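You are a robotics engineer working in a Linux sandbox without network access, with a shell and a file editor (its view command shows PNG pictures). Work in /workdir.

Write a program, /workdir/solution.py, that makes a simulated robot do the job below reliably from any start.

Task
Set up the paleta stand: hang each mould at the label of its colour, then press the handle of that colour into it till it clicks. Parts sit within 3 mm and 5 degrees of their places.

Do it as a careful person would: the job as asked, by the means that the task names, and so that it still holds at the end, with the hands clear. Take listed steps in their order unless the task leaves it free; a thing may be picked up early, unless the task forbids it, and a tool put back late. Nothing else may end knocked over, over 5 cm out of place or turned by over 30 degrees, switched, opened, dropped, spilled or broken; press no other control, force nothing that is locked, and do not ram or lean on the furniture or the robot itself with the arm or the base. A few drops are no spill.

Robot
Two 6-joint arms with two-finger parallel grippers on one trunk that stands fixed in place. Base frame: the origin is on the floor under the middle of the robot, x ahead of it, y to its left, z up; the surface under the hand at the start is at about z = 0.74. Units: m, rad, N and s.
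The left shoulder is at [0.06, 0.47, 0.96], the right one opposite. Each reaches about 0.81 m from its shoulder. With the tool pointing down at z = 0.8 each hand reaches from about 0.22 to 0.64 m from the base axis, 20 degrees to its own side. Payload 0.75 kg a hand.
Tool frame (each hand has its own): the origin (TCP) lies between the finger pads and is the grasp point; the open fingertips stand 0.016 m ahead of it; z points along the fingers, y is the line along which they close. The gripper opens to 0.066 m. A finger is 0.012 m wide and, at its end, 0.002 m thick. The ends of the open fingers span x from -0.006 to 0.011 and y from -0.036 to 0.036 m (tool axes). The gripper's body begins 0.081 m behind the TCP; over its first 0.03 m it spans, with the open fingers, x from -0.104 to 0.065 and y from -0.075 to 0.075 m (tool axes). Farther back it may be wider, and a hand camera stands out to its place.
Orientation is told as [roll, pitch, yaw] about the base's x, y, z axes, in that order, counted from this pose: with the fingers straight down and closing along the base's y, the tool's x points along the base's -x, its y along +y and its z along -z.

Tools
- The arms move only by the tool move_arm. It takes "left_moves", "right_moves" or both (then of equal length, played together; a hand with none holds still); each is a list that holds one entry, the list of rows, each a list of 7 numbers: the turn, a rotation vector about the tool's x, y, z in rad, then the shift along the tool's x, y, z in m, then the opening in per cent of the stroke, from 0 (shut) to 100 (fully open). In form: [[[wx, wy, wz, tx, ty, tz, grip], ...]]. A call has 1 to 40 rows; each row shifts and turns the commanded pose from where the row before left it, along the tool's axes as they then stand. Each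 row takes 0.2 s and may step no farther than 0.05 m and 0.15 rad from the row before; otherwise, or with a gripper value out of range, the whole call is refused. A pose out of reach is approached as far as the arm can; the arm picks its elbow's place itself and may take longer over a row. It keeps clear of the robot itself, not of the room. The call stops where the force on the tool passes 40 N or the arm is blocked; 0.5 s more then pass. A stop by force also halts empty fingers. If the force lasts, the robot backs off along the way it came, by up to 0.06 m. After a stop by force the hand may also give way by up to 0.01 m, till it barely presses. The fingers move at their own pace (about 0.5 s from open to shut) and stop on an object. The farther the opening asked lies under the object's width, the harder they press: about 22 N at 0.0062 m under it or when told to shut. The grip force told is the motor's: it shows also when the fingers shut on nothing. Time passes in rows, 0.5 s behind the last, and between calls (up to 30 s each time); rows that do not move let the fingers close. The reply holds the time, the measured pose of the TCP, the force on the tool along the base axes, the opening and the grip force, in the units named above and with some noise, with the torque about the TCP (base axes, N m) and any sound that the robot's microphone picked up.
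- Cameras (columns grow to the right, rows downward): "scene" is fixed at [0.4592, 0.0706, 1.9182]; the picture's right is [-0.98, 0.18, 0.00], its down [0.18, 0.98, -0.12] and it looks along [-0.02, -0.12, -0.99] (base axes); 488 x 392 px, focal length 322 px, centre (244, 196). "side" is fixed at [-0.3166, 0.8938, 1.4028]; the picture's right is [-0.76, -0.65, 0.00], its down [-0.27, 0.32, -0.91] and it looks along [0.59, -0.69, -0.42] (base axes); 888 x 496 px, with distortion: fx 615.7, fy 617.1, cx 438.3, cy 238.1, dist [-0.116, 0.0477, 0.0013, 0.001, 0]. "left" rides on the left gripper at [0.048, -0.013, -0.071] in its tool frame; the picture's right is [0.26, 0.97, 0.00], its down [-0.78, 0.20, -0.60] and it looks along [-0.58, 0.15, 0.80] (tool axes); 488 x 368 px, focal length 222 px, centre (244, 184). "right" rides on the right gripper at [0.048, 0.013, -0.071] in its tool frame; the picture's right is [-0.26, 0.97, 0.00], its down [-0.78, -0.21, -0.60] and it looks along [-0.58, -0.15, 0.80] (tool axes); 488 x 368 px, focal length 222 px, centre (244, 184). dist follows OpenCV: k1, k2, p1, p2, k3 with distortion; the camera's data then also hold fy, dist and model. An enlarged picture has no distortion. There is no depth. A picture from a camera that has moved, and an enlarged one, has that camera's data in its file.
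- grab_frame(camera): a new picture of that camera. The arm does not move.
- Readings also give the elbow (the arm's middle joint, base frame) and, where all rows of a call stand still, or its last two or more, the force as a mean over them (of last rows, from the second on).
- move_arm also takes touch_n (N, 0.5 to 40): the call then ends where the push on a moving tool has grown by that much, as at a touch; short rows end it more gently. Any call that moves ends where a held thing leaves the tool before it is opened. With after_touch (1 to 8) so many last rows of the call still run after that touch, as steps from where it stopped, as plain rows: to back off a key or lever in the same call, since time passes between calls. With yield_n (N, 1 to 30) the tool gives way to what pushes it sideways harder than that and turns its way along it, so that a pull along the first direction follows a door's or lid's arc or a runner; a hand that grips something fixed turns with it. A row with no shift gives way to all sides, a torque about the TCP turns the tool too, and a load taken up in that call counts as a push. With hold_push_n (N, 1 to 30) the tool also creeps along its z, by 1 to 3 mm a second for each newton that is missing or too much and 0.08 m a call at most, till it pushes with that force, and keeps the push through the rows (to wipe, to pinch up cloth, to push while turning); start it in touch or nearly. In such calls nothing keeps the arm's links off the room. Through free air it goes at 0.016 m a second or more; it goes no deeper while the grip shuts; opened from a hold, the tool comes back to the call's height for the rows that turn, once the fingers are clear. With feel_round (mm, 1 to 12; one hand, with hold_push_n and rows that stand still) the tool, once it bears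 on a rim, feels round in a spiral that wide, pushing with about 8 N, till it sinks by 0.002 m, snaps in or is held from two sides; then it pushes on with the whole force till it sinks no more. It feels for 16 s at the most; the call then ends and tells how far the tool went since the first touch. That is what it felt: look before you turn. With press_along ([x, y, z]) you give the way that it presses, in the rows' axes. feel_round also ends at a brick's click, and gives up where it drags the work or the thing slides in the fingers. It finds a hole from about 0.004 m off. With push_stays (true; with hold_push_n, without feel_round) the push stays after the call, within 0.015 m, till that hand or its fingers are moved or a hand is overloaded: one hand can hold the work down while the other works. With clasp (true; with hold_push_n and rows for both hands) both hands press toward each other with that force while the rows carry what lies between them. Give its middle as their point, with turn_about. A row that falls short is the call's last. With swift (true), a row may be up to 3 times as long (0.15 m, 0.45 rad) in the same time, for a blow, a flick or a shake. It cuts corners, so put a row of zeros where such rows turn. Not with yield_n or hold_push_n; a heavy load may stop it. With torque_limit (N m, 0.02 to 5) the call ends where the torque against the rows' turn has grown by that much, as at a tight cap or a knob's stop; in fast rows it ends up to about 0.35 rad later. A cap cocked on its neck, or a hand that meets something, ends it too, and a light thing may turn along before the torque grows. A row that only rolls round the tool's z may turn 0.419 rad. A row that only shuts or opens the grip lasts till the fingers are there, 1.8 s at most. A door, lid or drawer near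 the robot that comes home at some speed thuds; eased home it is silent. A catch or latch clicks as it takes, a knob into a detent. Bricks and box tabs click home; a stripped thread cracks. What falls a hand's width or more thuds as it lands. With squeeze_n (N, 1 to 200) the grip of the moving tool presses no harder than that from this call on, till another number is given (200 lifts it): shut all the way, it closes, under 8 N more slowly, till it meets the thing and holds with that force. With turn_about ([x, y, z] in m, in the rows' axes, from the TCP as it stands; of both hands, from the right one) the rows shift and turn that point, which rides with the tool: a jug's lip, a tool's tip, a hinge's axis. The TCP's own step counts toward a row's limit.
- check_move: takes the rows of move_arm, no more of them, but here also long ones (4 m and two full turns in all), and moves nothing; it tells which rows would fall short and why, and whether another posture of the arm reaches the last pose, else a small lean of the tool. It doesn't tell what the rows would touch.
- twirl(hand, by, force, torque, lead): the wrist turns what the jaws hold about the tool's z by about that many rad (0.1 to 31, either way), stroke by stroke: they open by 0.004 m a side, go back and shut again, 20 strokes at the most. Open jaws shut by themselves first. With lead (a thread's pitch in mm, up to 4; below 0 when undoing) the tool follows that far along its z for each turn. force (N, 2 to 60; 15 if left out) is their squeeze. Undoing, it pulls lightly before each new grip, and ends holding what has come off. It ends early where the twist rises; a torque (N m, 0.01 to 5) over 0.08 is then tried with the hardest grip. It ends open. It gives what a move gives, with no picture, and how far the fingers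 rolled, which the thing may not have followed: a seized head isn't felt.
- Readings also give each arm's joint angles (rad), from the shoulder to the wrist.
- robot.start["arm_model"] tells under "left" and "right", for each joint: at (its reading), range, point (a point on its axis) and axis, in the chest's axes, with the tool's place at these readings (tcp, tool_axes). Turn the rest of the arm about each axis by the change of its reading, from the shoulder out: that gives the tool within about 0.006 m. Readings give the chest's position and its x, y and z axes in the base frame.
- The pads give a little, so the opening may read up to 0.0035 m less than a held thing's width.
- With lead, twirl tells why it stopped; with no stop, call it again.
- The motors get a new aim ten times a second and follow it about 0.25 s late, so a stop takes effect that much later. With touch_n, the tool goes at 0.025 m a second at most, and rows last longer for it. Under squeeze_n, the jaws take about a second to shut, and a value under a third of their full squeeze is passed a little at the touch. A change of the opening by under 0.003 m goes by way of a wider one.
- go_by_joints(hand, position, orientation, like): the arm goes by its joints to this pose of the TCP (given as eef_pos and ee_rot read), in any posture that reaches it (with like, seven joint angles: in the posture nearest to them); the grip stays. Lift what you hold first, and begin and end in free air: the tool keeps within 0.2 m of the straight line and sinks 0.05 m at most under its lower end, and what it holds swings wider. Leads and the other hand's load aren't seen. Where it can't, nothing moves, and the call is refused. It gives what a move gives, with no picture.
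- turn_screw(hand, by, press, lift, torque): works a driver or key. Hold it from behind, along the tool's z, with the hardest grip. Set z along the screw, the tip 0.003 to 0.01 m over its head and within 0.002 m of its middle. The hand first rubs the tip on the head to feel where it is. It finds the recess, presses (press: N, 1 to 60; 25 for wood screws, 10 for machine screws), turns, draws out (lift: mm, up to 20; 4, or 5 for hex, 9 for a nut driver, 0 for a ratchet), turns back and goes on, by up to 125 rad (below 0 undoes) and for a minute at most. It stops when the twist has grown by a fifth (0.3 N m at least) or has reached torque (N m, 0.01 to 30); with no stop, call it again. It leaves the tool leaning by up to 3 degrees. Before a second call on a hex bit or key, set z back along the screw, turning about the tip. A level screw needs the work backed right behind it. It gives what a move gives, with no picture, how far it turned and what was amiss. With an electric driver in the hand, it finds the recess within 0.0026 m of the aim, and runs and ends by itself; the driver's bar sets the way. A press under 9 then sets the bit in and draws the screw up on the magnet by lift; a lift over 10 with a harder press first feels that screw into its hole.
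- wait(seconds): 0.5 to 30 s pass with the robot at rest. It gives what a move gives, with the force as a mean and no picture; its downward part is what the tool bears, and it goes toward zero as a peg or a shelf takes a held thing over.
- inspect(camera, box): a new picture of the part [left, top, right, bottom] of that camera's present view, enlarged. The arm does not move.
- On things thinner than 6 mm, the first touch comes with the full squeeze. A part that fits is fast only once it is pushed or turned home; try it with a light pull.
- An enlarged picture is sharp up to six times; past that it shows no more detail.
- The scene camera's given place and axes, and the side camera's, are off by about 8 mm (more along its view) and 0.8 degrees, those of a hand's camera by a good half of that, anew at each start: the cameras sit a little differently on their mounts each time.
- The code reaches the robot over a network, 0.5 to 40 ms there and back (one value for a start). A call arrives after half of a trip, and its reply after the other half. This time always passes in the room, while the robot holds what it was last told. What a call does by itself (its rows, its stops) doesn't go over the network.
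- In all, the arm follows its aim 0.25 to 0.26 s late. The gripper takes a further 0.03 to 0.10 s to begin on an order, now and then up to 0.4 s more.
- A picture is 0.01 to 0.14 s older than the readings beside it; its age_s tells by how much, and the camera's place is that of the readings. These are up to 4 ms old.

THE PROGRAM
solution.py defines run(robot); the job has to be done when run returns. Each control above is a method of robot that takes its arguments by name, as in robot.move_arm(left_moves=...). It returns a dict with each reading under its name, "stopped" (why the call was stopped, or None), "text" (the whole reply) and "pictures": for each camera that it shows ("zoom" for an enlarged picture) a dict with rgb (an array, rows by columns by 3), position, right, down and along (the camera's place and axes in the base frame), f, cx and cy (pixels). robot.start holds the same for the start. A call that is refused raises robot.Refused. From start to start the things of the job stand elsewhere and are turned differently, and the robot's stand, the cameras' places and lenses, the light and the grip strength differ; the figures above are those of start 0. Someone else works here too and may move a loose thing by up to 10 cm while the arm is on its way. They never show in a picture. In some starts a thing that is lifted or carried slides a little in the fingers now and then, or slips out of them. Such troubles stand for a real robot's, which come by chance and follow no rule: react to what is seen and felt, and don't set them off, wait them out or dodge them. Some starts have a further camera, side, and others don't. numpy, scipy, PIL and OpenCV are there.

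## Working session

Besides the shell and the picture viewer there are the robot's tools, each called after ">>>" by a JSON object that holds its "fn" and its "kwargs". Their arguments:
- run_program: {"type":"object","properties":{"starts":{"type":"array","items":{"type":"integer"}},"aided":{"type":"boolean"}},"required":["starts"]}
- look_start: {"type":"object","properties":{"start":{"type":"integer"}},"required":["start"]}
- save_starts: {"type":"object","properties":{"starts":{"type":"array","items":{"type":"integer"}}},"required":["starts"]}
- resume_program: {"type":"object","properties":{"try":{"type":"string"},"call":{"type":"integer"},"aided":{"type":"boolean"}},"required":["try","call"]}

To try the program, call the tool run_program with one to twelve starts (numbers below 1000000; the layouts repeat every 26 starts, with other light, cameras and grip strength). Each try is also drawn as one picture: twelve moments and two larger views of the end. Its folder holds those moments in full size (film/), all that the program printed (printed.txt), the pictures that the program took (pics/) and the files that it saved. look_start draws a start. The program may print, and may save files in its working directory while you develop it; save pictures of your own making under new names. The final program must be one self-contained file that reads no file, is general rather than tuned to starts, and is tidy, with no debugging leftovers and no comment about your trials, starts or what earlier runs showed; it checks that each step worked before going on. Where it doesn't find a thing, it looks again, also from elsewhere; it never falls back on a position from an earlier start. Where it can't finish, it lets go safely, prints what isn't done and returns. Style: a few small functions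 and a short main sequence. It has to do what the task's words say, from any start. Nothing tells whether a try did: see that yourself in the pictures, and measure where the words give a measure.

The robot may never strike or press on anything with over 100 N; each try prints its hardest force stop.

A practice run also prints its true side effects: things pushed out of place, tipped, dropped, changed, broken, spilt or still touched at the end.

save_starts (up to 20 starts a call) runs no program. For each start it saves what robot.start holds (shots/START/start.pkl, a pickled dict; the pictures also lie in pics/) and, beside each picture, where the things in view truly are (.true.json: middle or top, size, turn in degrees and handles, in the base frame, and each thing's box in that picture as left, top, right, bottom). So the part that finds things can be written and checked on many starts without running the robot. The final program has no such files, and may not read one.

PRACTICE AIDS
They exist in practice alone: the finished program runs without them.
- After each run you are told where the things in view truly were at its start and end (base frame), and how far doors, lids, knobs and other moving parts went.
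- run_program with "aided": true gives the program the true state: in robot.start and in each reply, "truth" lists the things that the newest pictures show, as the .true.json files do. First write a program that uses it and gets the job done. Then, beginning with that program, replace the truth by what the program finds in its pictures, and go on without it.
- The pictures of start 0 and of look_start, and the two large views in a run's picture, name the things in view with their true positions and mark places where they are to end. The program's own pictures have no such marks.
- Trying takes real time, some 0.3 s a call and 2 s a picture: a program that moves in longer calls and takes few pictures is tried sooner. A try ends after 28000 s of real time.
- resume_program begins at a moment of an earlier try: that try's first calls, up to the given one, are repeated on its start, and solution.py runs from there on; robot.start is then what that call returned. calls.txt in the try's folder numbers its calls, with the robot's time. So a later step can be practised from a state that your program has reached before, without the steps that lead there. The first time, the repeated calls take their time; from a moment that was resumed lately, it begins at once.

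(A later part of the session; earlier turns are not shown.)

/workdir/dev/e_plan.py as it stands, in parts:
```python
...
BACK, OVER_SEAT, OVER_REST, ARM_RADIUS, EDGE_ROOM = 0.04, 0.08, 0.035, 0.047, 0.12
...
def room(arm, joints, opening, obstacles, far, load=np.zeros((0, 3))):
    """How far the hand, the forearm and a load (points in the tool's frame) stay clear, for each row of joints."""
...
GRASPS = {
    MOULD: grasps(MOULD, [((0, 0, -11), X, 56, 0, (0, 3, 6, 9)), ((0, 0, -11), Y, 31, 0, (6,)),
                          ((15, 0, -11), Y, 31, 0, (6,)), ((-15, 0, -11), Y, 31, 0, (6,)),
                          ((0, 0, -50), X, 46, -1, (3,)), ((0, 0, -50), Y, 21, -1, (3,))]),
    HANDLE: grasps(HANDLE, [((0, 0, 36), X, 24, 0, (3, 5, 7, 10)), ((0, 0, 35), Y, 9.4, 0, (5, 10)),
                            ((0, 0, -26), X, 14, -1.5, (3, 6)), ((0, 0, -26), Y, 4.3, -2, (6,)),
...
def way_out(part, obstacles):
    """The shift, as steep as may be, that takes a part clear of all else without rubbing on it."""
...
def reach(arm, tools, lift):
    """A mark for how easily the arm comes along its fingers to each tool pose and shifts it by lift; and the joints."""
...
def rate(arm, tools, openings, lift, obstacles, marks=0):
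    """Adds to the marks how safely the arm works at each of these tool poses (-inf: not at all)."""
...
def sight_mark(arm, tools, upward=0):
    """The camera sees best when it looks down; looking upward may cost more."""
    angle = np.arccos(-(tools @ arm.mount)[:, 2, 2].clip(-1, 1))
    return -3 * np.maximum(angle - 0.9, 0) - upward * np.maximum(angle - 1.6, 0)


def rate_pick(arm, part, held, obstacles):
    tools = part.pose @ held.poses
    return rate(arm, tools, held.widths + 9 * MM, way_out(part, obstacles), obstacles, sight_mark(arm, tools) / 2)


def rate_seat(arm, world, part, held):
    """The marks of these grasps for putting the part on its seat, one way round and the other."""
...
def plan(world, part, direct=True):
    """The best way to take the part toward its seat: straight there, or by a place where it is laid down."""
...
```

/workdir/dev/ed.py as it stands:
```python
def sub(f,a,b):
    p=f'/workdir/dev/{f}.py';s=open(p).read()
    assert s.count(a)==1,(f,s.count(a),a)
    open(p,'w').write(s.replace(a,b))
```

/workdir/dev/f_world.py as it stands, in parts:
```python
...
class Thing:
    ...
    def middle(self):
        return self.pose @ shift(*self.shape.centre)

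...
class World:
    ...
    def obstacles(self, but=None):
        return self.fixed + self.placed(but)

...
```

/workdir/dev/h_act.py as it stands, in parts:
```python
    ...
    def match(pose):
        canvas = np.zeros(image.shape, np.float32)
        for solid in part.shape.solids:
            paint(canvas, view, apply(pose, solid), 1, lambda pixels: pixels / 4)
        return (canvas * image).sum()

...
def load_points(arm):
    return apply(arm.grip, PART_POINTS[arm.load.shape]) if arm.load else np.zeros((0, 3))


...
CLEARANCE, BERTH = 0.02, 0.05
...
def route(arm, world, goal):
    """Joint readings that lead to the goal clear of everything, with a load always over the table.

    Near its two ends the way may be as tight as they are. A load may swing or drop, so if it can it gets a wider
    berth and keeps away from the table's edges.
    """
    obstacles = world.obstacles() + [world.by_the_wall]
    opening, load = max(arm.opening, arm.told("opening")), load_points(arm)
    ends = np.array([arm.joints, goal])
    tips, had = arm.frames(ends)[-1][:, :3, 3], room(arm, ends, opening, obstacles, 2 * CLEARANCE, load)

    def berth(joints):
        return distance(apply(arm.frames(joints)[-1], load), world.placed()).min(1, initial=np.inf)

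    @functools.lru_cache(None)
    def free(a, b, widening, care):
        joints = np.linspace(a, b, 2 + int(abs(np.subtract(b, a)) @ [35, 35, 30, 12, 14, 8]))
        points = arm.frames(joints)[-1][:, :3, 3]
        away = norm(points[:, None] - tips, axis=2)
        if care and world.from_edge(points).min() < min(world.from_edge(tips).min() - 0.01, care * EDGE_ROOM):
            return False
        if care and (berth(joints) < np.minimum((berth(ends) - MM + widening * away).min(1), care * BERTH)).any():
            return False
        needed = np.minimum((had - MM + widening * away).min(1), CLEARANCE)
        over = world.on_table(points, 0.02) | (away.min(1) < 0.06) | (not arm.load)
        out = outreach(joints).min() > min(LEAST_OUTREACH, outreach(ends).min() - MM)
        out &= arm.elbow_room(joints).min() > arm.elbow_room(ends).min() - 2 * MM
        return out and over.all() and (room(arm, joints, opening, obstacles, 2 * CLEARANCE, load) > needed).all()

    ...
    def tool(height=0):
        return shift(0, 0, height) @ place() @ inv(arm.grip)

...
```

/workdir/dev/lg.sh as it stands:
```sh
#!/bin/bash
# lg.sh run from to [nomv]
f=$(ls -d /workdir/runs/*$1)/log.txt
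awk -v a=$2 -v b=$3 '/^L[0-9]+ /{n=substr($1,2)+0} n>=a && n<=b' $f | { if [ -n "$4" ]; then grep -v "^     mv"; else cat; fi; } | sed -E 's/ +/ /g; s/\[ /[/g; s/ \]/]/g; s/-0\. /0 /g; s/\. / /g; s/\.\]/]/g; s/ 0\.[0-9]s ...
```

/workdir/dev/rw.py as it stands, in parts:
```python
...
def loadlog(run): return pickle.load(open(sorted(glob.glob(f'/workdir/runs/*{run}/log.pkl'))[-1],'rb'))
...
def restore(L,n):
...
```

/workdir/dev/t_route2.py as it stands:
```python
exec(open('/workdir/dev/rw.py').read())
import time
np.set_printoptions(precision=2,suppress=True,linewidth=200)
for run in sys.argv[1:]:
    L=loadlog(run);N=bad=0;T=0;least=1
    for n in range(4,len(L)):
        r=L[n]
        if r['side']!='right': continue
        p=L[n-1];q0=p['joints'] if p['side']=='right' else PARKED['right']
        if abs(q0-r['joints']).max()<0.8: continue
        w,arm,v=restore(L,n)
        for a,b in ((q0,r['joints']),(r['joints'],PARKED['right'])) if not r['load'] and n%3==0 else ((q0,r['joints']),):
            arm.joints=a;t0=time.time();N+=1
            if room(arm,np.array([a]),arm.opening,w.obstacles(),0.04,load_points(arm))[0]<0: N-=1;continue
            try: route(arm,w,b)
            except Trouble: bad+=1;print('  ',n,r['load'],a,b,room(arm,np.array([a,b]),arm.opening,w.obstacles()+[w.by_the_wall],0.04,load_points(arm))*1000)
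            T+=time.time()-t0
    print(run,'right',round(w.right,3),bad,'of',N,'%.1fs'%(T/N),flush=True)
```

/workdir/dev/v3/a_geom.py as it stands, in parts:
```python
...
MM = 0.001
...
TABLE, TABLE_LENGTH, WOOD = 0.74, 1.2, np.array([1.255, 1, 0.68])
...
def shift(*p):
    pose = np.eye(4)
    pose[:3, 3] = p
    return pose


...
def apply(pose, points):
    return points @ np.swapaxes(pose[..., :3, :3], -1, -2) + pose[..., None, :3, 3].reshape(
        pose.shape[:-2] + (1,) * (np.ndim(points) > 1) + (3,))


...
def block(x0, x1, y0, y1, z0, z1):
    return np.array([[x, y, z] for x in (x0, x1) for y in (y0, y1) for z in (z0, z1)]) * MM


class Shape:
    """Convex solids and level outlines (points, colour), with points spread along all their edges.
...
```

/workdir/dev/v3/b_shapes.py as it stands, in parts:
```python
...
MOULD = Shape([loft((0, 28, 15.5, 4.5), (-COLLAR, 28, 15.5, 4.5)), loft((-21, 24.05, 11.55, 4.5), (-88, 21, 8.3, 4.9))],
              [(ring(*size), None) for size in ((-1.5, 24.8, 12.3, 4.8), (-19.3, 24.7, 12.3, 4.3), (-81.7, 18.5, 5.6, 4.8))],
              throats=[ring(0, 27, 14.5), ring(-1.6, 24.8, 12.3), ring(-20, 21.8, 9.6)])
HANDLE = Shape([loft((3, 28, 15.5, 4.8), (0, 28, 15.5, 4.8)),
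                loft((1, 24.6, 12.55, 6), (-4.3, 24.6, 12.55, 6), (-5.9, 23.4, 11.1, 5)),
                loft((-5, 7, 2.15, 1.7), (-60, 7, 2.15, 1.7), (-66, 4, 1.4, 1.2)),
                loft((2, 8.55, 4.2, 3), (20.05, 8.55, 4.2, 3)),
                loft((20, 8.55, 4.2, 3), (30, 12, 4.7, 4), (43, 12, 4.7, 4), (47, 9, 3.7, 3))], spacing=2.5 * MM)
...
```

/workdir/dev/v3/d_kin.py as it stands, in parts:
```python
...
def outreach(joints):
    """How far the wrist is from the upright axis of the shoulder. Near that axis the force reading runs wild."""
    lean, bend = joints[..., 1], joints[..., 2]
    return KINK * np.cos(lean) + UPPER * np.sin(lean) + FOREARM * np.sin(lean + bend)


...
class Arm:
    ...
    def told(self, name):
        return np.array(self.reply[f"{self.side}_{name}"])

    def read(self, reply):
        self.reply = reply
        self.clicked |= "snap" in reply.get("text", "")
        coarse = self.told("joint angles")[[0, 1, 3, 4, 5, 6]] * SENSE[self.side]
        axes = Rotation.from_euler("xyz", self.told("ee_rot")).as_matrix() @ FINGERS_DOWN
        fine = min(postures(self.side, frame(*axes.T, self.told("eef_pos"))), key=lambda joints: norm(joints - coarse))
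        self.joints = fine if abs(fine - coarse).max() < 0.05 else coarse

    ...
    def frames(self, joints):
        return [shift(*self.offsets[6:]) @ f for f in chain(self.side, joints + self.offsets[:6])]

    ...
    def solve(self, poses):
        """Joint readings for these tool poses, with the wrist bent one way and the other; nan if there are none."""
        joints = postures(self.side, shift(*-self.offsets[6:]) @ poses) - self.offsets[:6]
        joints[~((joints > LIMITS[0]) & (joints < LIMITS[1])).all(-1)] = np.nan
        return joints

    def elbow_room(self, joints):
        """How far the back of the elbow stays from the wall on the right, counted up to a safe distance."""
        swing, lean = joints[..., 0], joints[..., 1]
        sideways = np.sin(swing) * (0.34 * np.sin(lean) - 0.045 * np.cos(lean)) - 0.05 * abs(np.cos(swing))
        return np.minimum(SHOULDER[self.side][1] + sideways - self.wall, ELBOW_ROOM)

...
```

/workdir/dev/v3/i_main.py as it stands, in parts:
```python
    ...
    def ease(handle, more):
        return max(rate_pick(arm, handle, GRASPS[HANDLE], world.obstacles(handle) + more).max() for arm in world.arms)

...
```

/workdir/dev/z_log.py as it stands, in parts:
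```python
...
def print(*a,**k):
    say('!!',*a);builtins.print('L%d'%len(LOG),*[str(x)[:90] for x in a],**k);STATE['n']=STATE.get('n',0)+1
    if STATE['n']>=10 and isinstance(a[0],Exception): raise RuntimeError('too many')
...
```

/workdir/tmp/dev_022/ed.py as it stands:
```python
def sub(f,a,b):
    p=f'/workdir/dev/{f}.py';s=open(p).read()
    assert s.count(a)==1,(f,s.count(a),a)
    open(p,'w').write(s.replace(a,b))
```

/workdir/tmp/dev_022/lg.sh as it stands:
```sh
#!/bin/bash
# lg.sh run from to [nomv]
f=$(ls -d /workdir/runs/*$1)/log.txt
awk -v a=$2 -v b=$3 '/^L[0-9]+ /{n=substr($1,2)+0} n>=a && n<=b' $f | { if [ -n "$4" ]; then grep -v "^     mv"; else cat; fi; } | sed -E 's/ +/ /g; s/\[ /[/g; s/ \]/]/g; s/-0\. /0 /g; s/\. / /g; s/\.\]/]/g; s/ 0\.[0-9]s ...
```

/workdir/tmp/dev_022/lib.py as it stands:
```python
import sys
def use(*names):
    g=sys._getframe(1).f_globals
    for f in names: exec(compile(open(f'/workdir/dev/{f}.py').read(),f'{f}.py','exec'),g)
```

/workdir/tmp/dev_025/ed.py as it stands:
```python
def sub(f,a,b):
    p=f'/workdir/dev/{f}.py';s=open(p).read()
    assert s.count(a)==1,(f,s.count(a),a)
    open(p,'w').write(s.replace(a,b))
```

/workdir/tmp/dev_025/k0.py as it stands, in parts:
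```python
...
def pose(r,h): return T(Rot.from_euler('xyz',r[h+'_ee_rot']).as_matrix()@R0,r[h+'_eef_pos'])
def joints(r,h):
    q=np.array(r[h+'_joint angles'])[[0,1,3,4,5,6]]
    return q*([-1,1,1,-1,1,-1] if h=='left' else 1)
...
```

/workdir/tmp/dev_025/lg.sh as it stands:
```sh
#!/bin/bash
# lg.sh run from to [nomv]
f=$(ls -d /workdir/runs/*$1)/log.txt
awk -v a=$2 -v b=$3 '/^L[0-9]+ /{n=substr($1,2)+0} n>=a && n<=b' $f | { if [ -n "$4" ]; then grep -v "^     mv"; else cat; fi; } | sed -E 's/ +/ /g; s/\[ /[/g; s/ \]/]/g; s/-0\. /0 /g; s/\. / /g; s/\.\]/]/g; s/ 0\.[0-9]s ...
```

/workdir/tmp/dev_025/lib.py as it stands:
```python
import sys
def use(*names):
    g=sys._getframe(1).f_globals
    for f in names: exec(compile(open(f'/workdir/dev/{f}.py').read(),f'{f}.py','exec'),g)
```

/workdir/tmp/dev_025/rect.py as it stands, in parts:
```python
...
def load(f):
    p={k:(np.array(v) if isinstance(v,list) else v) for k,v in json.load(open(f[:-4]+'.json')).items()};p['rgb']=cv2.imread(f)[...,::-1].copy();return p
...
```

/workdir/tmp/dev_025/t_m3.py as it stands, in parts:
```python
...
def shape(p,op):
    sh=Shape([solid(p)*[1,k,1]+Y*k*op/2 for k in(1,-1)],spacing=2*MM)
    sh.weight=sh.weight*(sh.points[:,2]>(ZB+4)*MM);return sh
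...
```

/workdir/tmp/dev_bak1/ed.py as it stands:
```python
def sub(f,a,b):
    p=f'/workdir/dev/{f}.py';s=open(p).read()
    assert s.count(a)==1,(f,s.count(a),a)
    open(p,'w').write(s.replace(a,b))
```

```bash
cd /workdir/dev; cat > t_nw.py <<'EOF'
exec(open('/workdir/dev/rw.py').read())
np.set_printoptions(precision=3,suppress=True,linewidth=200)
for run,n,goal in (('055_start3023',115,[0.3092, 0.9572, 1.221, -1.3963, 1.2287, 1.6849]),('055_start3024',78,[-0.3, -0.62, 1.85, 0.0, 2.0, 0.0])):
    L=loadlog(run);w,arm,v=restore(L,n);print(run,w.front,w.right,arm.joints,arm.load and arm.load.name)
    q=np.array([arm.joints,goal]);lp=load_points(arm)
    for k,ob in enumerate(w.obstacles()+[w.by_the_wall]):
        r=room(arm,q,arm.opening,[ob],0.04,lp)
        if r.min()<0.035: print('  ob',k,r)
    print('  elbow',arm.elbow_room(q),'outreach',outreach(q),'tip',arm.tool()[:3,3],'z',arm.tool()[:3,2],'x',arm.tool()[:3,0])
    for lift in ([0,0,.03],[0,0,.06],[0,0,.12],[0,.05,.05],[0,.1,.1],[.05,.05,.05],[.1,.1,.1],[0,.05,.01]):
        j=arm.solve(np.array([shift(*lift)@arm.tool()]))[int(arm.joints[4]<0)]
        if np.isfinite(j).all():
            qq=np.linspace(arm.joints,j[0],6);print('  ',lift,j[0],'room',room(arm,qq,arm.opening,w.obstacles()+[w.by_the_wall],0.04,lp),'el',arm.elbow_room(qq).min().round(3))
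EOF
python3 t_nw.py; W=200 ./lg.sh 055_start3023 128 165 x
```

```text
055_start3023 0.19 -0.6899999999999998 [-0.37   0.214  2.415  1.041  0.471  0.583] pink handle
  ob 7 [0.022 0.04 ]
  ob 20 [-0.006  0.04 ]
  elbow [0.045 0.045] outreach [0.269 0.526] tip [ 0.377 -0.52   0.8  ] z [ 0.375  0.249 -0.893] x [0.265 0.894 0.361]
   [0, 0, 0.03] [-0.37   0.112  2.401  0.855  0.539  0.792] room [-0.006 -0.012 -0.018 -0.018 -0.018 -0.018] el 0.045
   [0, 0, 0.06] [-0.37   0.019  2.376  0.716  0.623  0.954] room [-0.006 -0.018 -0.018 -0.018 -0.018 -0.018] el 0.045
   [0, 0, 0.12] [-0.37  -0.131  2.291  0.545  0.812  1.174] room [-0.006 -0.018 -0.017 -0.017 -0.018 -0.018] el 0.045
   [0, 0.05, 0.05] [-0.188  0.014  2.433  0.76   0.503  1.061] room [-0.006 -0.008  0.002  0.01   0.001  0.003] el 0.045
   [0, 0.1, 0.1] [ 0.008 -0.14   2.383  0.477  0.587  1.54 ] room [-0.006  0.002 -0.001  0.015  0.034  0.04 ] el 0.045
   [0.05, 0.05, 0.05] [-0.159  0.141  2.253  0.687  0.53   1.169] room [-0.006 -0.01  -0.     0.01   0.003  0.004] el 0.045
   [0.1, 0.1, 0.1] [0.003 0.151 2.018 0.43  0.656 1.593] room [-0.006 -0.003  0.004  0.01   0.031  0.04 ] el 0.045
   [0, 0.05, 0.01] [-0.188  0.15   2.461  1.055  0.401  0.74 ] room [-0.006 -0.008  0.002  0.011  0.001 -0.009] el 0.045
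055_start3024 0.25500000000000006 -0.6699999999999998 [-0.29   0.576  1.914 -2.695 -1.096  0.067] None
  ob 0 [0.013 0.04 ]
  ob 11 [0.022 0.04 ]
  ob 17 [0.013 0.04 ]
  ob 21 [0.018 0.04 ]
  elbow [0.045 0.045] outreach [0.395 0.157] tip [ 0.39  -0.483  0.775] z [-0.249  0.487 -0.837] x [ 0.768 -0.427 -0.477]
   [0, 0, 0.03] [-0.29   0.499  1.917 -2.71  -1.163  0.103] room [0.013 0.017 0.018 0.018 0.018 0.018] el 0.045
   [0, 0, 0.06] [-0.29   0.427  1.91  -2.722 -1.235  0.139] room [0.013 0.018 0.018 0.018 0.018 0.018] el 0.045
   [0, 0, 0.12] [-0.29   0.301  1.865 -2.74  -1.39   0.211] room [0.013 0.017 0.017 0.017 0.017 0.018] el 0.045
   [0, 0.05, 0.05] [-0.165  0.425  1.961 -2.654 -1.152  0.198] room [ 0.013  0.013  0.008 -0.001 -0.009 -0.006] el 0.045
   [0, 0.1, 0.1] [-0.034  0.299  1.953 -2.622 -1.222  0.358] room [ 0.013  0.008 -0.007  0.004  0.011  0.031] el 0.045
   [0.05, 0.05, 0.05] [-0.146  0.541  1.74  -2.664 -1.238  0.264] room [ 0.013  0.014  0.01  -0.001 -0.003  0.   ] el 0.045
   [0.1, 0.1, 0.1] [-0.028  0.572  1.48  -2.645 -1.393  0.465] room [ 0.013  0.011 -0.008 -0.001  0.008  0.031] el 0.045
   [0, 0.05, 0.01] [-0.165  0.527  1.964 -2.629 -1.06   0.141] room [ 0.013  0.007  0.003 -0.003 -0.011 -0.016] el 0.045
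L128 r t504 d [0 0 0 0 0 -5.2] ho:25/31 yh:73/93 yh:77/86 E[-3 -3 -0] tilt 105/105
L129 r t506 d [0 0 0 0 0 -0.1] ho:26/31 yh:67/87 yh:65/86 [yh 66/86 m51] E[-3 -3 -0] tilt 105/105 4.1s
L130 r t512 d [0 0 0 -0.1 -0.1 -0.2] ho:17/29 yh:59/77 yh:58/77 [yh 62/79 m49] E[-3 -3 -0] tilt 105/105 5.4s
L131 r t519 d [0 0 0 0 0 0] ho:35/38 load:38/39 d[-0.1 -1.8 -0.9 -0.4 0.1 -0.5] E[-3 -2 -1] tilt 104/104 rel[2 -2 -1]
## lay_down
L132 r t532 d [0 0.2 -0.1 -2.3 -0.1 -2.1] ho:47/47 load:38/39 d[0.4 -0.7 0.2 -0.8 -0.5 2.7] E[-6 -1 -6] tilt 104/106 rel[-2 0 -6]
L133 r t533 d [0.1 0.1 0 -0.2 0.2 -0] ho:48/48 load:37/38 d[0.1 0 0.1 0 -0.1 0.1] E[-6 0 -7] tilt 105/106 rel[-1 0 -7]
L134 r t534 d [0.1 -0.1 -0.1 0.2 0.2 0.4] ho:42/42 load:37/38 d[-0.1 -0.5 -0.2 -0.2 0.2 -0.1] E[-6 0 -6] tilt 105/106 rel[-1 0 -6]
## let_go
L135 r t538 d [0 0.1 0 -0.1 -0.1 -0.4] ho:48/48 yh:83/83 E[-5 1 -2] tilt 106/105
## pick yh r-9 w14 p90v> [553.9 -403.4 755.6]
L136 r t544 d [-0.3 0.1 -0.1 0.7 0.9 -1.2] ho:79/108 wh:72/73 yh:117/128 E[-5 1 -2] tilt 106/105
L137 r t546 d [0 0.1 0.1 0.3 -0.2 0.7] ho:44/44 yh:106/111 E[-5 1 -2] tilt 106/105
L138 r t547 d [0.1 0 -0.1 0 0 0.3] ho:41/41 yh:103/109 E[-5 1 -2] tilt 106/105
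L139 r t549 d [0.1 0 -0.1 0.1 -0.1 -0.1] ho:37/37 yh:94/96 E[-5 1 -2] tilt 106/105
L140 r t552 d [0 0 0 -0.2 0.1 -0.1] ho:48/48 load:49/49 d[0.1 -1.2 -0.9 0.2 0.4 -0.1] E[-4 2 -3] tilt 104/104 rel[0 3 -4]
## lay_down
L141 r t553 d [0 0 0 0 0 0] ho:34/34 load:48/48 d[-0.1 0.4 0.1 -0.2 -0.1 0.3] E[-4 2 -3] tilt 106/106 rel[1 3 -4]
L142 r t554 d [0 0 0 0 0 0] ho:32/32 load:47/48 d[0 0.1 0 0 0 0.1] E[-4 2 -3] tilt 104/104 rel[1 2 -3]
L143 r t556 d [0 0 0 0 0 0] ho:20/20 load:47/48 d[0 -0.1 -0.1 0 0.1 -0.1] E[-5 2 -3] tilt 105/105 rel[0 3 -3]
## let_go
L144 r t559 d [0 0 0 0.1 0 0.2] ho:36/36 yh:87/88 E[-5 3 -2] tilt 106/105
## pick yh r-9 w14 p97v> [571.3 -463.5 755.8]
L145 r t565 d [0 0 0.1 1.8 -0.8 0.6] ho:102/110 ph:63/68 wh:64/67 yh:122/126 E[-3 1 -2] tilt 106/105
L146 r t567 d [-0.1 0.1 0.2 0.2 -0.3 0.1] ho:34/34 ph:49/52 yh:103/105 E[-3 1 -2] tilt 106/105
L147 r t569 d [0 0 0 0 0.1 -0.1] ho:22/22 ph:32/40 yh:96/100 E[-3 1 -2] tilt 106/105
L148 r t570 d [0 0 0 -0.2 0.1 0.1] yh:81/85 E[-3 1 -2] tilt 106/105
L149 r t572 d [0 0 0 0 0 0] ho:31/31 load:44/45 d[0 -0.8 0.2 0.3 0 -0.3] E[-2 1 -3] tilt 105/105 rel[3 1 -3]
## lay_down
L150 r t574 d [0 0 0 0 0 0] ho:26/26 load:45/45 d[0 -0.1 -0.1 0 0 0] E[-2 1 -2] tilt 105/105 rel[3 2 -3]
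L151 r t574 d [0 0 0 0 0 0] ho:28/28 load:44/45 d[0 0 0 0 0 -0] E[-2 1 -2] tilt 105/105 rel[3 2 -3]
L152 r t576 d [0 0 0 0 0 0] load:44/44 d[-0.2 -0.5 -0.2 -0.2 0.1 0.1] E[-3 1 -2] tilt 104/105 rel[2 1 -2]
## let_go
L153 r t579 d [0 0 0 0.1 0 0.2] ho:33/33 yh:83/83 E[-3 1 -2] tilt 106/105
## pick wh r2 w24 p0v [449.5 -300 817.5]
L154 r t584 d [0 -0.5 0 1.6 1.7 0.1] st:49/49 ho:91/111 wm:26/31 ph:116/133 yh:54/56 wh:65/65 E[-3 0 2] tilt 1/0
L155 r t585 d [0.1 0.3 0 0 0 -0.7] st:42/43 ho:75/98 ph:92/99 yh:22/22 wh:63/63 E[-3 0 1] tilt 1/0
L156 r t587 d [0 0 0 0.1 0 0.6] st:33/41 ho:77/93 ph:69/73 yh:21/21 wh:64/65 E[-2 0 2] tilt 1/0
L157 r t589 d [0.1 -0.2 0 0.1 0.2 0.6] st:30/36 ho:62/71 ph:43/48 yh:21/21 wh:58/60 E[-2 0 2] tilt 1/0
L158 r t591 d [-0.2 -0.1 0 -0.1 -0.4 0.3] st:45/46 ho:78/92 ph:109/118 load:70/74 d[0.3 -0.4 0 -0.7 -0.2 0.3] E[-2 0 1] tilt 0/0 rel[3 1 0]
## press
L159 r t598 d [0.5 0.4 0 -1.9 1.1 0.7] ho:73/112 pm:80/91 ym:92/119 wm:92/114 gh:34/41 st:200/213 load:64/74 d[-0.1 -0.2 0.2 -0.2 0.1 0.1] E[-4 1 1] tilt 1/1 rel[1 2 0]
L160 r t599 d [0.2 0 0 0.1 -0.4 0] ho:60/92 pm:92/100 ym:74/91 wm:49/57 gh:39/45 st:187/206 load:69/74 d[0 0.5 -0.3 0.3 0.1 0.2] E[-3 0 1] tilt 0/1 rel[1 1 1]
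L161 r t603 d [0 0 0 0.1 0.2 0.1] ho:36/59 pm:79/84 ym:83/100 wm:30/32 st:155/173 load:63/66 d[0.1 0.1 -0.1 0.1 0 -0.1] E[-3 0 1] tilt 0/0 rel[2 1 1]
## let_go
L162 r t611 d [-0.1 0 0 -0.2 -0.6 0] st:196/217 ho:26/53 pm:86/94 ym:85/103 gh:16/24 wh:54/62 E[-4 0 0] tilt 0/0
## pick yh r-9 w14 p75v> [595.5 -438.5 756.4]
L163 r t625 d [-0.6 0.2 0.4 -2.2 -1.4 -1.7] ho:80/83 ph:57/62 yh:117/125 E[-2 1 -2] tilt 106/105
L164 r t626 d [0.1 0.1 0 0.4 0.4 -0.9] ho:26/26 yh:109/115 E[-2 1 -2] tilt 106/105
L165 r t629 d [0 0 0 0 -0.1 -0.3] yh:103/109 E[-2 1 -2] tilt 106/105
```

```bash
cd /workdir/dev; cat > t_rr.py <<'EOF'
exec(open('/workdir/dev/rw.py').read())
np.set_printoptions(precision=3,suppress=True,linewidth=200)
def desc(G,wd): return 'w%d p%d'%(wd*1000,np.degrees(np.arccos(np.clip(-G[2,2],-1,1))))+('^' if G[2,0]>0 else 'v')
L=loadlog('055_start3023')
for n in (135,144,153,162):
    w,arm,v=restore(L,n);p=w.handles['yellow'];G=GRASPS[HANDLE]
    pk=rate_pick(arm,p,G,w.obstacles(p));st=rate_seat(arm,w,p,G).max(0)
    print(n,p.middle()[:3,3],'axis',p.pose[:3,2],'way_out',way_out(p,w.obstacles(p)))
    free=rate_pick(arm,p,G,w.fixed[:1]);tools=p.pose@G.poses;ease=reach(arm,tools,Z*OVER_REST)[0]
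    for k in np.argsort(-(free+st))[:5]: print('   ',desc(G.poses[k],G.widths[k]),'pick %.1f free %.1f reach %.1f seat %.1f'%(pk[k],free[k],ease[k],st[k]))
    for s in range(3):
        w.chance=np.random.default_rng(s);p.picks=1;way=plan(w,p);print('   plan',way.arm.side,round(way.mark,1),desc(way.grasp,way.width),None if way.rest is None else (way.rest[:3,3],way.rest[:3,2]))
EOF
python3 t_rr.py
```

```text
135 [ 0.554 -0.403  0.756] axis [-0.214 -0.939 -0.27 ] way_out [0.    0.    0.035]
    w24 p59^ pick -16.6 free -16.6 reach -0.0 seat -0.3
    w24 p67v pick -14.0 free -14.0 reach 0.0 seat -5.9
    w24 p75v pick -12.5 free -12.5 reach 0.0 seat -8.4
    w24 p82v pick -10.7 free -10.7 reach 0.0 seat -10.8
    w24 p82^ pick -11.5 free -11.5 reach 0.0 seat -15.8
   plan right -8.7 w14 p90^ (array([ 0.539, -0.523,  0.756]), array([-0.793, -0.551, -0.259]))
   plan right -8.7 w14 p90^ (array([ 0.543, -0.508,  0.756]), array([-0.756, -0.601, -0.259]))
   plan right -8.7 w14 p105^ (array([ 0.535, -0.44 ,  0.756]), array([-0.222, -0.94 , -0.259]))
144 [ 0.571 -0.463  0.756] axis [-0.725 -0.635 -0.268] way_out [0.    0.    0.035]
    w24 p59^ pick -15.3 free -15.3 reach 0.0 seat -0.3
    w24 p67v pick -12.7 free -12.7 reach 0.0 seat -5.9
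    w24 p75v pick -11.3 free -11.3 reach 0.0 seat -8.4
    w24 p82v pick -9.4 free -9.4 reach 0.0 seat -10.8
    w24 p82^ pick -10.3 free -10.3 reach 0.0 seat -15.8
   plan right -8.7 w14 p97v (array([ 0.542, -0.545,  0.756]), array([-0.885, -0.388, -0.259]))
   plan right -9.3 w14 p67^ (array([ 0.55 , -0.534,  0.756]), array([-0.845, -0.468, -0.259]))
   plan right -9.0 w14 p90^ (array([ 0.591, -0.45 ,  0.756]), array([-0.501, -0.826, -0.259]))
153 [ 0.594 -0.439  0.756] axis [-0.693 -0.664 -0.28 ] way_out [0.    0.    0.035]
    w24 p59^ pick -13.9 free -13.9 reach 0.0 seat -0.3
    w24 p75v pick -10.1 free -10.1 reach 0.0 seat -8.4
    w24 p82v pick -8.3 free -8.3 reach 0.0 seat -10.8
    w24 p82^ pick -9.0 free -9.0 reach 0.0 seat -15.9
    w24 p90v pick -6.1 free -6.1 reach 0.0 seat -24.3
   plan right -8.7 w14 p97v (array([ 0.565, -0.517,  0.756]), array([-0.779, -0.571, -0.259]))
   plan right -8.7 w14 p90v (array([ 0.565, -0.515,  0.756]), array([-0.855, -0.45 , -0.259]))
   plan right -9.5 w14 p75v (array([ 0.623, -0.431,  0.756]), array([-0.721, -0.642, -0.259]))
162 [ 0.596 -0.439  0.756] axis [-0.689 -0.671 -0.274] way_out [0.    0.    0.035]
    w24 p59^ pick -12.7 free -12.7 reach 0.0 seat -0.3
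    w24 p75v pick -8.8 free -8.8 reach 0.0 seat -8.4
    w24 p67v pick -11.5 free -11.5 reach 0.0 seat -6.0
    w24 p82v pick -6.9 free -6.9 reach 0.0 seat -10.9
    w24 p82^ pick -16.3 free -16.3 reach 0.0 seat -8.0
   plan right -8.7 w14 p75v (array([ 0.618, -0.493,  0.756]), array([-0.708, -0.657, -0.259]))
   plan right -8.7 w14 p75v (array([ 0.611, -0.471,  0.756]), array([-0.783, -0.565, -0.259]))
   plan right -8.7 w14 p75v (array([ 0.555, -0.527,  0.756]), array([-0.808, -0.529, -0.259]))
```

```bash
cd /workdir/dev; grep -n "TABLE" g_find.py g_survey.py b_shapes.py a_geom.py | head -30; sed -n '/^def locate/,/^def [a-k]/p' g_find.py; cat > t_sunk.py <<'EOF'
exec(open('/workdir/dev/rw.py').read())
import re
S=[]
for p in sorted(glob.glob('/workdir/runs/0[345]*/log.pkl')):
    if p[14:17] not in ('039','042','050','052','055'): continue
    L=pickle.load(open(p,'rb'));txt=open(p[:-3]+'txt').read().split('\n');n=0;last={}
    for line in txt:
        m=re.match(r'L(\d+) ',line)
        if m: n=int(m.group(1))
        m=re.match(r'## pick (\w)(\w) (\w)(-?\d+) (.*?) \[(.*)\]',line)
        if m:
            ab=m.group(1)+m.group(2);name=next(k for k in L[n]['poses'] if ' ' in k and ''.join(x[0] for x in k.split())==ab);P=L[n]['poses'][name]
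            if last.get(ab) and P is not None:
                S.append((ab[1],(apply(P,(MOULD if ab[1]=='m' else HANDLE).corners)[:,2].min()-TABLE)*1000,m.group(5).endswith('>')))
            last[ab]=m.group(5).endswith('>')
for s in 'mh':
    for again in (False,True):
        v=np.array([x[1] for x in S if x[0]==s and x[2]==again]);print(s,'again' if again else 'direct',len(v),np.percentile(v,[0,10,50,90,100]).round(1))
EOF
python3 t_sunk.py
```

```text
g_find.py:6:    return shift(0, 0, TABLE + height * MM) @ turn(axis * rad(degrees))
g_find.py:32:            if apply(pose, solid)[:, 2].max() > TABLE + 0.015:
g_find.py:46:    points = np.stack(np.broadcast_arrays(xs[:, None], ys, TABLE + 0.03), -1)
g_find.py:113:        astray = max(afloat, -2 * clear[~stick].min(), TABLE - points[:, 2].min(), 3 * MM)
g_survey.py:6:    times = int(np.clip(round(norm(view.pose[:3, 3] - [0.45, 0, TABLE]) / view.f / MM), 2, 4))
g_survey.py:7:    grid = np.array([[x, y, TABLE] for x in np.arange(0.24, 0.75, 0.02) for y in np.arange(-0.62, 0.5, 0.02)])
g_survey.py:25:    pixels = view.project(np.stack(np.broadcast_arrays(xs[:, None], ys, TABLE), -1))
g_survey.py:30:    steps, span = change[xs > front].sum(0) / (seen[xs > front, 2:-2].sum(0) + 10), round(TABLE_LENGTH / 0.005)
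a_geom.py:15:TABLE, TABLE_LENGTH, WOOD = 0.74, 1.2, np.array([1.255, 1, 0.68])
def locate(world, eye, view, thing):
    """Confirms a thing's pose in a view, or finds the thing anew, or forgets a pose that is plainly wrong.

    A part in its seat is given up only if it is plainly seen elsewhere. Tells whether the thing was seen.
    """
    here = None if thing.pose is None else track(world, eye, view, thing)
    enough = 0.45 if thing.carrier else 0.6 if thing.seen_close and eye is world.eye else 0.8
    if here is None or (here.due > 20 and here.share() < enough):
        mark, found, stance = detect(world, eye, view, thing)
        needed = 10 if here is None else max(merit(world, thing, here), 25 * bool(thing.carrier)) + 15
        plain = mark > needed and found.share() > (0.72 if thing.colour == "white" else 0.62)
        if plain and not (thing.carrier and norm(gap(thing.pose, found.pose)[3:]) < 0.02):
            thing.carrier, thing.seen_close, here = None, False, found
            world.place(thing, *stance)
    if here is not None and here.share() > 0.5 and here.found > 12:
        world.accept(eye, thing, here)
        if thing.shape is MOULD and not thing.carrier and world.in_seat(thing):
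            world.fasten(thing)
        return True
    if here is not None and here.share() < 0.4 and here.due > 30 and not thing.carrier and thing is not world.leaflet:
        world.forget(thing)
    return False
m direct 78 [-2.7 -1.8  0.3  1.4  9.6]
m again 16 [-1.5 -1.1 -0.1  9.9 10.1]
h direct 93 [-2.4 -1.   0.2  1.4  3.5]
h again 9 [-3.7 -3.6 -1.   0.6  0.6]
```

```bash
cd /workdir/dev; mkdir -p v4; cp a_geom.py b_shapes.py c_fit.py d_kin.py e_plan.py f_world.py g_survey.py g_find.py h_act.py i_main.py v4/; grep -n "rate_pick(" e_plan.py h_act.py i_main.py
python3 - <<'EOF'
from ed import sub
sub('e_plan','''def rate_pick(arm, part, held, obstacles):
    tools = part.pose @ held.poses
    return rate(arm, tools, held.widths + 9 * MM, way_out(part, obstacles), obstacles, sight_mark(arm, tools) / 2)
''','''def rate_pick(arm, part, held, obstacles):
    """The marks of these grasps for taking the part up. The table, the first obstacle, is no higher than its underside."""
    sunk = np.clip(TABLE - apply(part.pose, part.shape.corners)[:, 2].min(), 0, 4 * MM)
    tools, obstacles = part.pose @ held.poses, [(obstacles[0][0], shift(0, 0, -sunk)), *obstacles[1:]]
    return rate(arm, tools, held.widths + 9 * MM, way_out(part, obstacles), obstacles, sight_mark(arm, tools) / 2)
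''')
sub('h_act','''    obstacles = world.obstacles() + [world.by_the_wall]
    opening, load = max(arm.opening, arm.told("opening")), load_points(arm)
    ends = np.array([arm.joints, goal])
    tips, had = arm.frames(ends)[-1][:, :3, 3], room(arm, ends, opening, obstacles, 2 * CLEARANCE, load)

''','''    opening, load, ends = max(arm.opening, arm.told("opening")), load_points(arm), np.array([arm.joints, goal])
    tips = arm.frames(ends)[-1][:, :3, 3]

    def rooms(joints):
        return [room(arm, joints, opening, near, 2 * CLEARANCE, load) for near in (world.obstacles(), [world.by_the_wall])]

    had = np.minimum.accumulate(rooms(ends)) - [[MM], [5 * MM]]

''')
sub('h_act','''        needed = np.minimum((had - MM + widening * away).min(1), CLEARANCE)
''','''        needed = np.minimum([(had[0] + widening * away).min(1), (had[1] + (widening - 0.05) * away).min(1)], CLEARANCE)
''')
sub('h_act','''(room(arm, joints, opening, obstacles, 2 * CLEARANCE, load) > needed).all()''','''(rooms(joints) > needed).all()''')
EOF
python3 t_rr.py | grep -E "plan|axis"
cat > t_nw2.py <<'EOF'
import sys
src=open('/workdir/dev/rw.py').read()
if sys.argv[1]=='old': src=src.replace("'h_act'","'v4/h_act'")
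exec(src)
np.set_printoptions(precision=3,suppress=True,linewidth=200)
for run,n,q0,goals in (('055_start3023',115,None,[[0.3092, 0.9572, 1.221, -1.3963, 1.2287, 1.6849],[-0.4201, 0.3081, 2.3794, -1.0389, -0.9048, 0.0011],[-0.233, 0.5516, 1.3753, -0.0199, 1.321, -0.7058]]),('055_start3024',78,[-0.3126, 0.5189, 1.8879, -2.7211, -1.1684, 0.0844],[[-0.3, -0.62, 1.85, 0.0, 2.0, 0.0]])):
    L=loadlog(run)
    for g in goals:
      o=[]
      for s in range(4):
        w,arm,v=restore(L,n);w.chance=np.random.default_rng(s)
        if q0: arm.joints=np.array(q0)
        t0=time.time()
        try:
            way=np.vstack([arm.joints,route(arm,w,np.array(g))]);q=np.vstack([np.linspace(a,b,40) for a,b in zip(way,way[1:])])
            o.append('ok %.0f/%.0f %.1fs'%(room(arm,q,arm.opening,w.obstacles(),.04,load_points(arm)).min()*1000,room(arm,q,arm.opening,[w.by_the_wall],.04,load_points(arm)).min()*1000,time.time()-t0))
        except Trouble: o.append('NO %.1fs'%(time.time()-t0))
      print(sys.argv[1],run,o)
EOF
python3 t_nw2.py old & python3 t_nw2.py new; wait
```

```text
e_plan.py:138:def rate_pick(arm, part, held, obstacles):
e_plan.py:226:    picks = {arm: rate_pick(arm, part, usual, world.obstacles(part)) - 3 * tried for arm in world.arms}
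h_act.py:258:    if not rate_pick(arm, part, Grasps(way.grasp[None], np.array([way.width]), 0), world.obstacles(part))[0] > way.pick_mark - 8:
i_main.py:89:        return max(rate_pick(arm, handle, GRASPS[HANDLE], world.obstacles(handle) + more).max() for arm in world.arms)
135 [ 0.554 -0.403  0.756] axis [-0.214 -0.939 -0.27 ] way_out [0.    0.    0.035]
   plan right -2.9 w24 p59^ None
   plan right -2.9 w24 p59^ None
   plan right -2.9 w24 p59^ None
144 [ 0.571 -0.463  0.756] axis [-0.725 -0.635 -0.268] way_out [0.    0.    0.035]
   plan right -2.8 w24 p59^ None
   plan right -2.8 w24 p59^ None
   plan right -2.8 w24 p59^ None
153 [ 0.594 -0.439  0.756] axis [-0.693 -0.664 -0.28 ] way_out [0.    0.    0.035]
   plan right -2.9 w24 p59^ None
   plan right -2.9 w24 p59^ None
   plan right -2.9 w24 p59^ None
162 [ 0.596 -0.439  0.756] axis [-0.689 -0.671 -0.274] way_out [0.    0.    0.035]
   plan right -2.9 w24 p59^ None
   plan right -2.9 w24 p59^ None
   plan right -2.9 w24 p59^ None
old 055_start3023 ['NO 2.5s', 'NO 2.5s', 'NO 2.2s', 'NO 2.9s']
old 055_start3023 ['NO 2.2s', 'NO 2.0s', 'NO 1.9s', 'NO 2.1s']
old 055_start3023 ['NO 2.0s', 'NO 2.0s', 'NO 1.9s', 'NO 1.9s']
old 055_start3024 ['NO 2.1s', 'ok 28/7 0.6s', 'ok 35/7 0.4s', 'ok 19/7 0.7s']
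new 055_start3023 ['NO 3.7s', 'NO 2.4s', 'NO 2.5s', 'NO 2.6s']
new 055_start3023 ['NO 2.1s', 'NO 2.3s', 'NO 2.3s', 'NO 2.5s']
new 055_start3023 ['NO 2.6s', 'NO 2.8s', 'NO 1.8s', 'NO 1.8s']
new 055_start3024 ['NO 1.7s', 'ok 28/7 0.5s', 'ok 37/7 0.3s', 'ok 37/7 0.5s']
```

```bash
cd /workdir/dev; python3 - <<'EOF'
from ed import sub
sub('h_act','''    had = np.minimum.accumulate(rooms(ends)) - [[MM], [5 * MM]]

''','''    had = np.minimum.accumulate(rooms(ends))[:, None] - MM

''')
sub('h_act','''        needed = np.minimum([(had[0] + widening * away).min(1), (had[1] + (widening - 0.05) * away).min(1)], CLEARANCE)
''','''        needed = np.minimum((had + widening * away).min(2), CLEARANCE) - [[0], [toward_wall]]
''')
sub('h_act','def free(a, b, widening, care):','def free(a, b, widening, care=0, toward_wall=0):')
sub('h_act','''    careful = [(0.2, 1), (0.2, 0.65)] if arm.load else [(0.2, 0)]
    for demands, size in itertools.product([*careful, (0.2, 0), (0.1, 0), (0.05, 0)], (0.4, 0.7, 1)):
''','''    careful = [(0.2, 1), (0.2, 0.65)] if arm.load else [(0.2,)]
    for demands, size in itertools.product([*careful, (0.2,), (0.1,), (0.05,), (0.1, 0, 0.025)], (0.4, 0.7, 1)):
''')
EOF
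python3 t_nw2.py new; sed -n '/^def route/,/^def park/p' h_act.py
RUNS=$(ls -d /workdir/runs/039_* /workdir/runs/050_* | xargs -n1 basename); (OMP_NUM_THREADS=1 timeout 500 python3 t_route3.py new $RUNS > /tmp/new.txt 2>&1 &); OMP_NUM_THREADS=1 timeout 400 python3 t_route2.py $(ls -d /workdir/runs/050_* | xargs -n1 basename) | cut -c1-200; sleep 15; cat /tmp/new.txt
```

```text
new 055_start3023 ['ok 22/-18 4.0s', 'ok 22/-16 3.6s', 'ok 22/-18 2.8s', 'ok 22/-18 2.3s']
new 055_start3023 ['ok 21/-19 1.6s', 'ok 22/-15 1.6s', 'ok 22/-18 2.0s', 'ok 22/-17 2.6s']
new 055_start3023 ['ok 21/-18 2.4s', 'ok 21/-17 2.3s', 'ok 21/-18 2.4s', 'ok 21/-18 2.4s']
new 055_start3024 ['ok 38/-2 2.7s', 'ok 28/7 0.7s', 'ok 35/7 0.5s', 'ok 29/7 0.7s']
def route(arm, world, goal):
    """Joint readings that lead to the goal clear of everything, with a load always over the table.

    Near its two ends the way may be as tight as they are. A load may swing or drop, so if it can it gets a wider
    berth and keeps away from the table's edges.
    """
    opening, load, ends = max(arm.opening, arm.told("opening")), load_points(arm), np.array([arm.joints, goal])
    tips = arm.frames(ends)[-1][:, :3, 3]

    def rooms(joints):
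        return [room(arm, joints, opening, near, 2 * CLEARANCE, load) for near in (world.obstacles(), [world.by_the_wall])]

    had = np.minimum.accumulate(rooms(ends))[:, None] - MM

    def berth(joints):
        return distance(apply(arm.frames(joints)[-1], load), world.placed()).min(1, initial=np.inf)

    @functools.lru_cache(None)
    def free(a, b, widening, care=0, toward_wall=0):
        joints = np.linspace(a, b, 2 + int(abs(np.subtract(b, a)) @ [35, 35, 30, 12, 14, 8]))
        points = arm.frames(joints)[-1][:, :3, 3]
        away = norm(points[:, None] - tips, axis=2)
        if care and world.from_edge(points).min() < min(world.from_edge(tips).min() - 0.01, care * EDGE_ROOM):
            return False
        if care and (berth(joints) < np.minimum((berth(ends) - MM + widening * away).min(1), care * BERTH)).any():
            return False
        needed = np.minimum((had + widening * away).min(2), CLEARANCE) - [[0], [toward_wall]]
        over = world.on_table(points, 0.02) | (away.min(1) < 0.06) | (not arm.load)
        out = outreach(joints).min() > min(LEAST_OUTREACH, outreach(ends).min() - MM)
        out &= arm.elbow_room(joints).min() > arm.elbow_room(ends).min() - 2 * MM
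        return out and over.all() and (rooms(joints) > needed).all()

    def vias(end, size):
        tool = arm.frames(end)[-1]
        lifts = [0.15 * Z * size, *world.chance.uniform([-0.12, -0.12, 0.03], [0.12, 0.12, 0.25], (6, 3)) * size]
        raised = arm.solve(np.array([shift(*lift) @ tool for lift in lifts]))[int(end[4] < 0)]
        bends = world.chance.uniform([-0.3, -1.1, -0.6, 0, -1.3, 0], [0.8, -0.1, 0.7, 0, 0.5, 0], (6, 6)) * size
        bent = end + bends * [SENSE[arm.side][0], 1, 1, 1, np.sign(end[4]), 1]
        points = [end, *raised[abs(raised - end).max(1) < 1.5], *np.clip(bent, *(LIMITS + [[0.05], [-0.05]]))]
        return list(map(tuple, points))

    careful = [(0.2, 1), (0.2, 0.65)] if arm.load else [(0.2,)]
    for demands, size in itertools.product([*careful, (0.2,), (0.1,), (0.05,), (0.1, 0, 0.025)], (0.4, 0.7, 1)):
        ways = [list(dict.fromkeys([tuple(ends[0]), a, b, tuple(goal)]))
                for a, b in itertools.product(vias(ends[0], size), vias(goal, size))]
        for way in sorted(ways, key=lambda way: abs(np.diff(way, axis=0) * [3, 3, 2, 1, 1, 1]).max(1, initial=0).sum()):
            legs = list(zip(way, way[1:]))
            if all(free(*leg, *demands) for leg in legs[:1] + legs[:0:-1]):
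                return np.array(way[1:])
    raise Trouble(f"the {arm.side} arm finds no free way")


def park(arm, world):
050_start1018 right -0.66 0 of 20 0.2s
   101 pink handle [-0.3  -0.62  1.85  0.    2.    0.  ] [0.22 0.69 1.18 0.06 1.35 0.9 ] [40.   27.07]
050_start1023 right -0.687 1 of 16 0.4s
050_start1026 right -0.635 0 of 11 0.1s
050_start1031 right -0.635 0 of 15 0.3s
050_start1033 right -0.635 0 of 16 0.1s
050_start19 right -0.635 0 of 12 0.1s
050_start25 right -0.615 0 of 13 0.3s
050_start288 right -0.64 0 of 14 0.4s
050_start3 right -0.645 0 of 16 0.2s
050_start71 right -0.63 0 of 19 0.1s
   125 white handle [-0.3  -0.62  1.85  0.    2.    0.  ] [ 1.06  0.6   1.65 -1.77  1.21 -0.83] [-2.48 30.  ]
050_start81 right -0.63 1 of 17 0.4s
   132 pink handle [-0.3  -0.62  1.85  0.    2.    0.  ] [ 0.35  0.91  0.95 -0.09  0.98  0.31] [12.07  1.71]
050_start82 right -0.63 1 of 26 0.3s
```

```bash
cd /workdir/dev; cat /tmp/new.txt; python3 - <<'EOF'
from ed import sub
sub('h_act','''    def rooms(joints):
        return [room(arm, joints, opening, near, 2 * CLEARANCE, load) for near in (world.obstacles(), [world.by_the_wall])]

    had = np.minimum.accumulate(rooms(ends))[:, None] - MM

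''','''    def rooms(joints, height):
        groups = world.obstacles(), [(world.by_the_wall, shift(0, 0, height))]
        return np.array([room(arm, joints, opening, obstacles, 2 * CLEARANCE, load) for obstacles in groups])

    had = {height: np.minimum.accumulate(rooms(ends, height))[:, None] - MM for height in (0, TABLE + 0.15)}

''')
sub('h_act','''        needed = np.minimum((had + widening * away).min(2), CLEARANCE) - [[0], [toward_wall]]
''','''        needed = np.minimum((had[height] + widening * away).min(2), CLEARANCE)
''')
sub('h_act','def free(a, b, widening, care=0, toward_wall=0):','def free(a, b, widening, care=0, height=TABLE + 0.15):')
sub('h_act','(rooms(joints) > needed)','(rooms(joints, height) > needed)')
sub('h_act','(0.1, 0, 0.025)]','(0.1, 0, 0)]')
sub('h_act','''    Near its two ends the way may be as tight as they are. A load may swing or drop, so if it can it gets a wider
    berth and keeps away from the table's edges.
''','''    Near its two ends the way may be as tight as they are. A load may swing or drop, so if it can it gets a wider
    berth and keeps away from the table's edges. From some height up, the wall gets a wider berth too.
''')
sub('f_world','''        self.by_the_wall = (Shape([block(-500, 1200, -1000, right / MM + 25, top + 150, 2000)], spacing=1), np.eye(4))
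''','''        self.by_the_wall = Shape([block(-500, 1200, -1000, right / MM + 25, 0, 2000)], spacing=1)
''')
EOF
grep -n by_the_wall [a-i]_*.py; sed -i 's/\[w.by_the_wall\]/[(w.by_the_wall,shift(0,0,.89))]/g' t_nw2.py t_route2.py; python3 t_nw2.py new
```

```text
new 301 fail 2 edge [  2  17  69  38 173] nearer than ends 6 tight berth 17 5 mean z,len,t [1.02 2.7  0.28] max t 3.7
f_world.py:63:        self.by_the_wall = Shape([block(-500, 1200, -1000, right / MM + 25, 0, 2000)], spacing=1)
h_act.py:121:        groups = world.obstacles(), [(world.by_the_wall, shift(0, 0, height))]
new 055_start3023 ['ok 22/-15 4.1s', 'ok 22/-16 2.4s', 'ok 22/-17 2.5s', 'ok 22/-17 3.1s']
new 055_start3023 ['ok 21/-19 2.4s', 'ok 22/-15 1.5s', 'NO 2.1s', 'ok 22/-17 1.9s']
new 055_start3023 ['ok 22/-17 2.0s', 'ok 22/-15 2.2s', 'ok 22/-17 1.8s', 'ok 22/-17 1.8s']
new 055_start3024 ['ok 34/7 1.6s', 'ok 28/7 0.4s', 'ok 35/7 0.3s', 'ok 29/7 0.5s']
```

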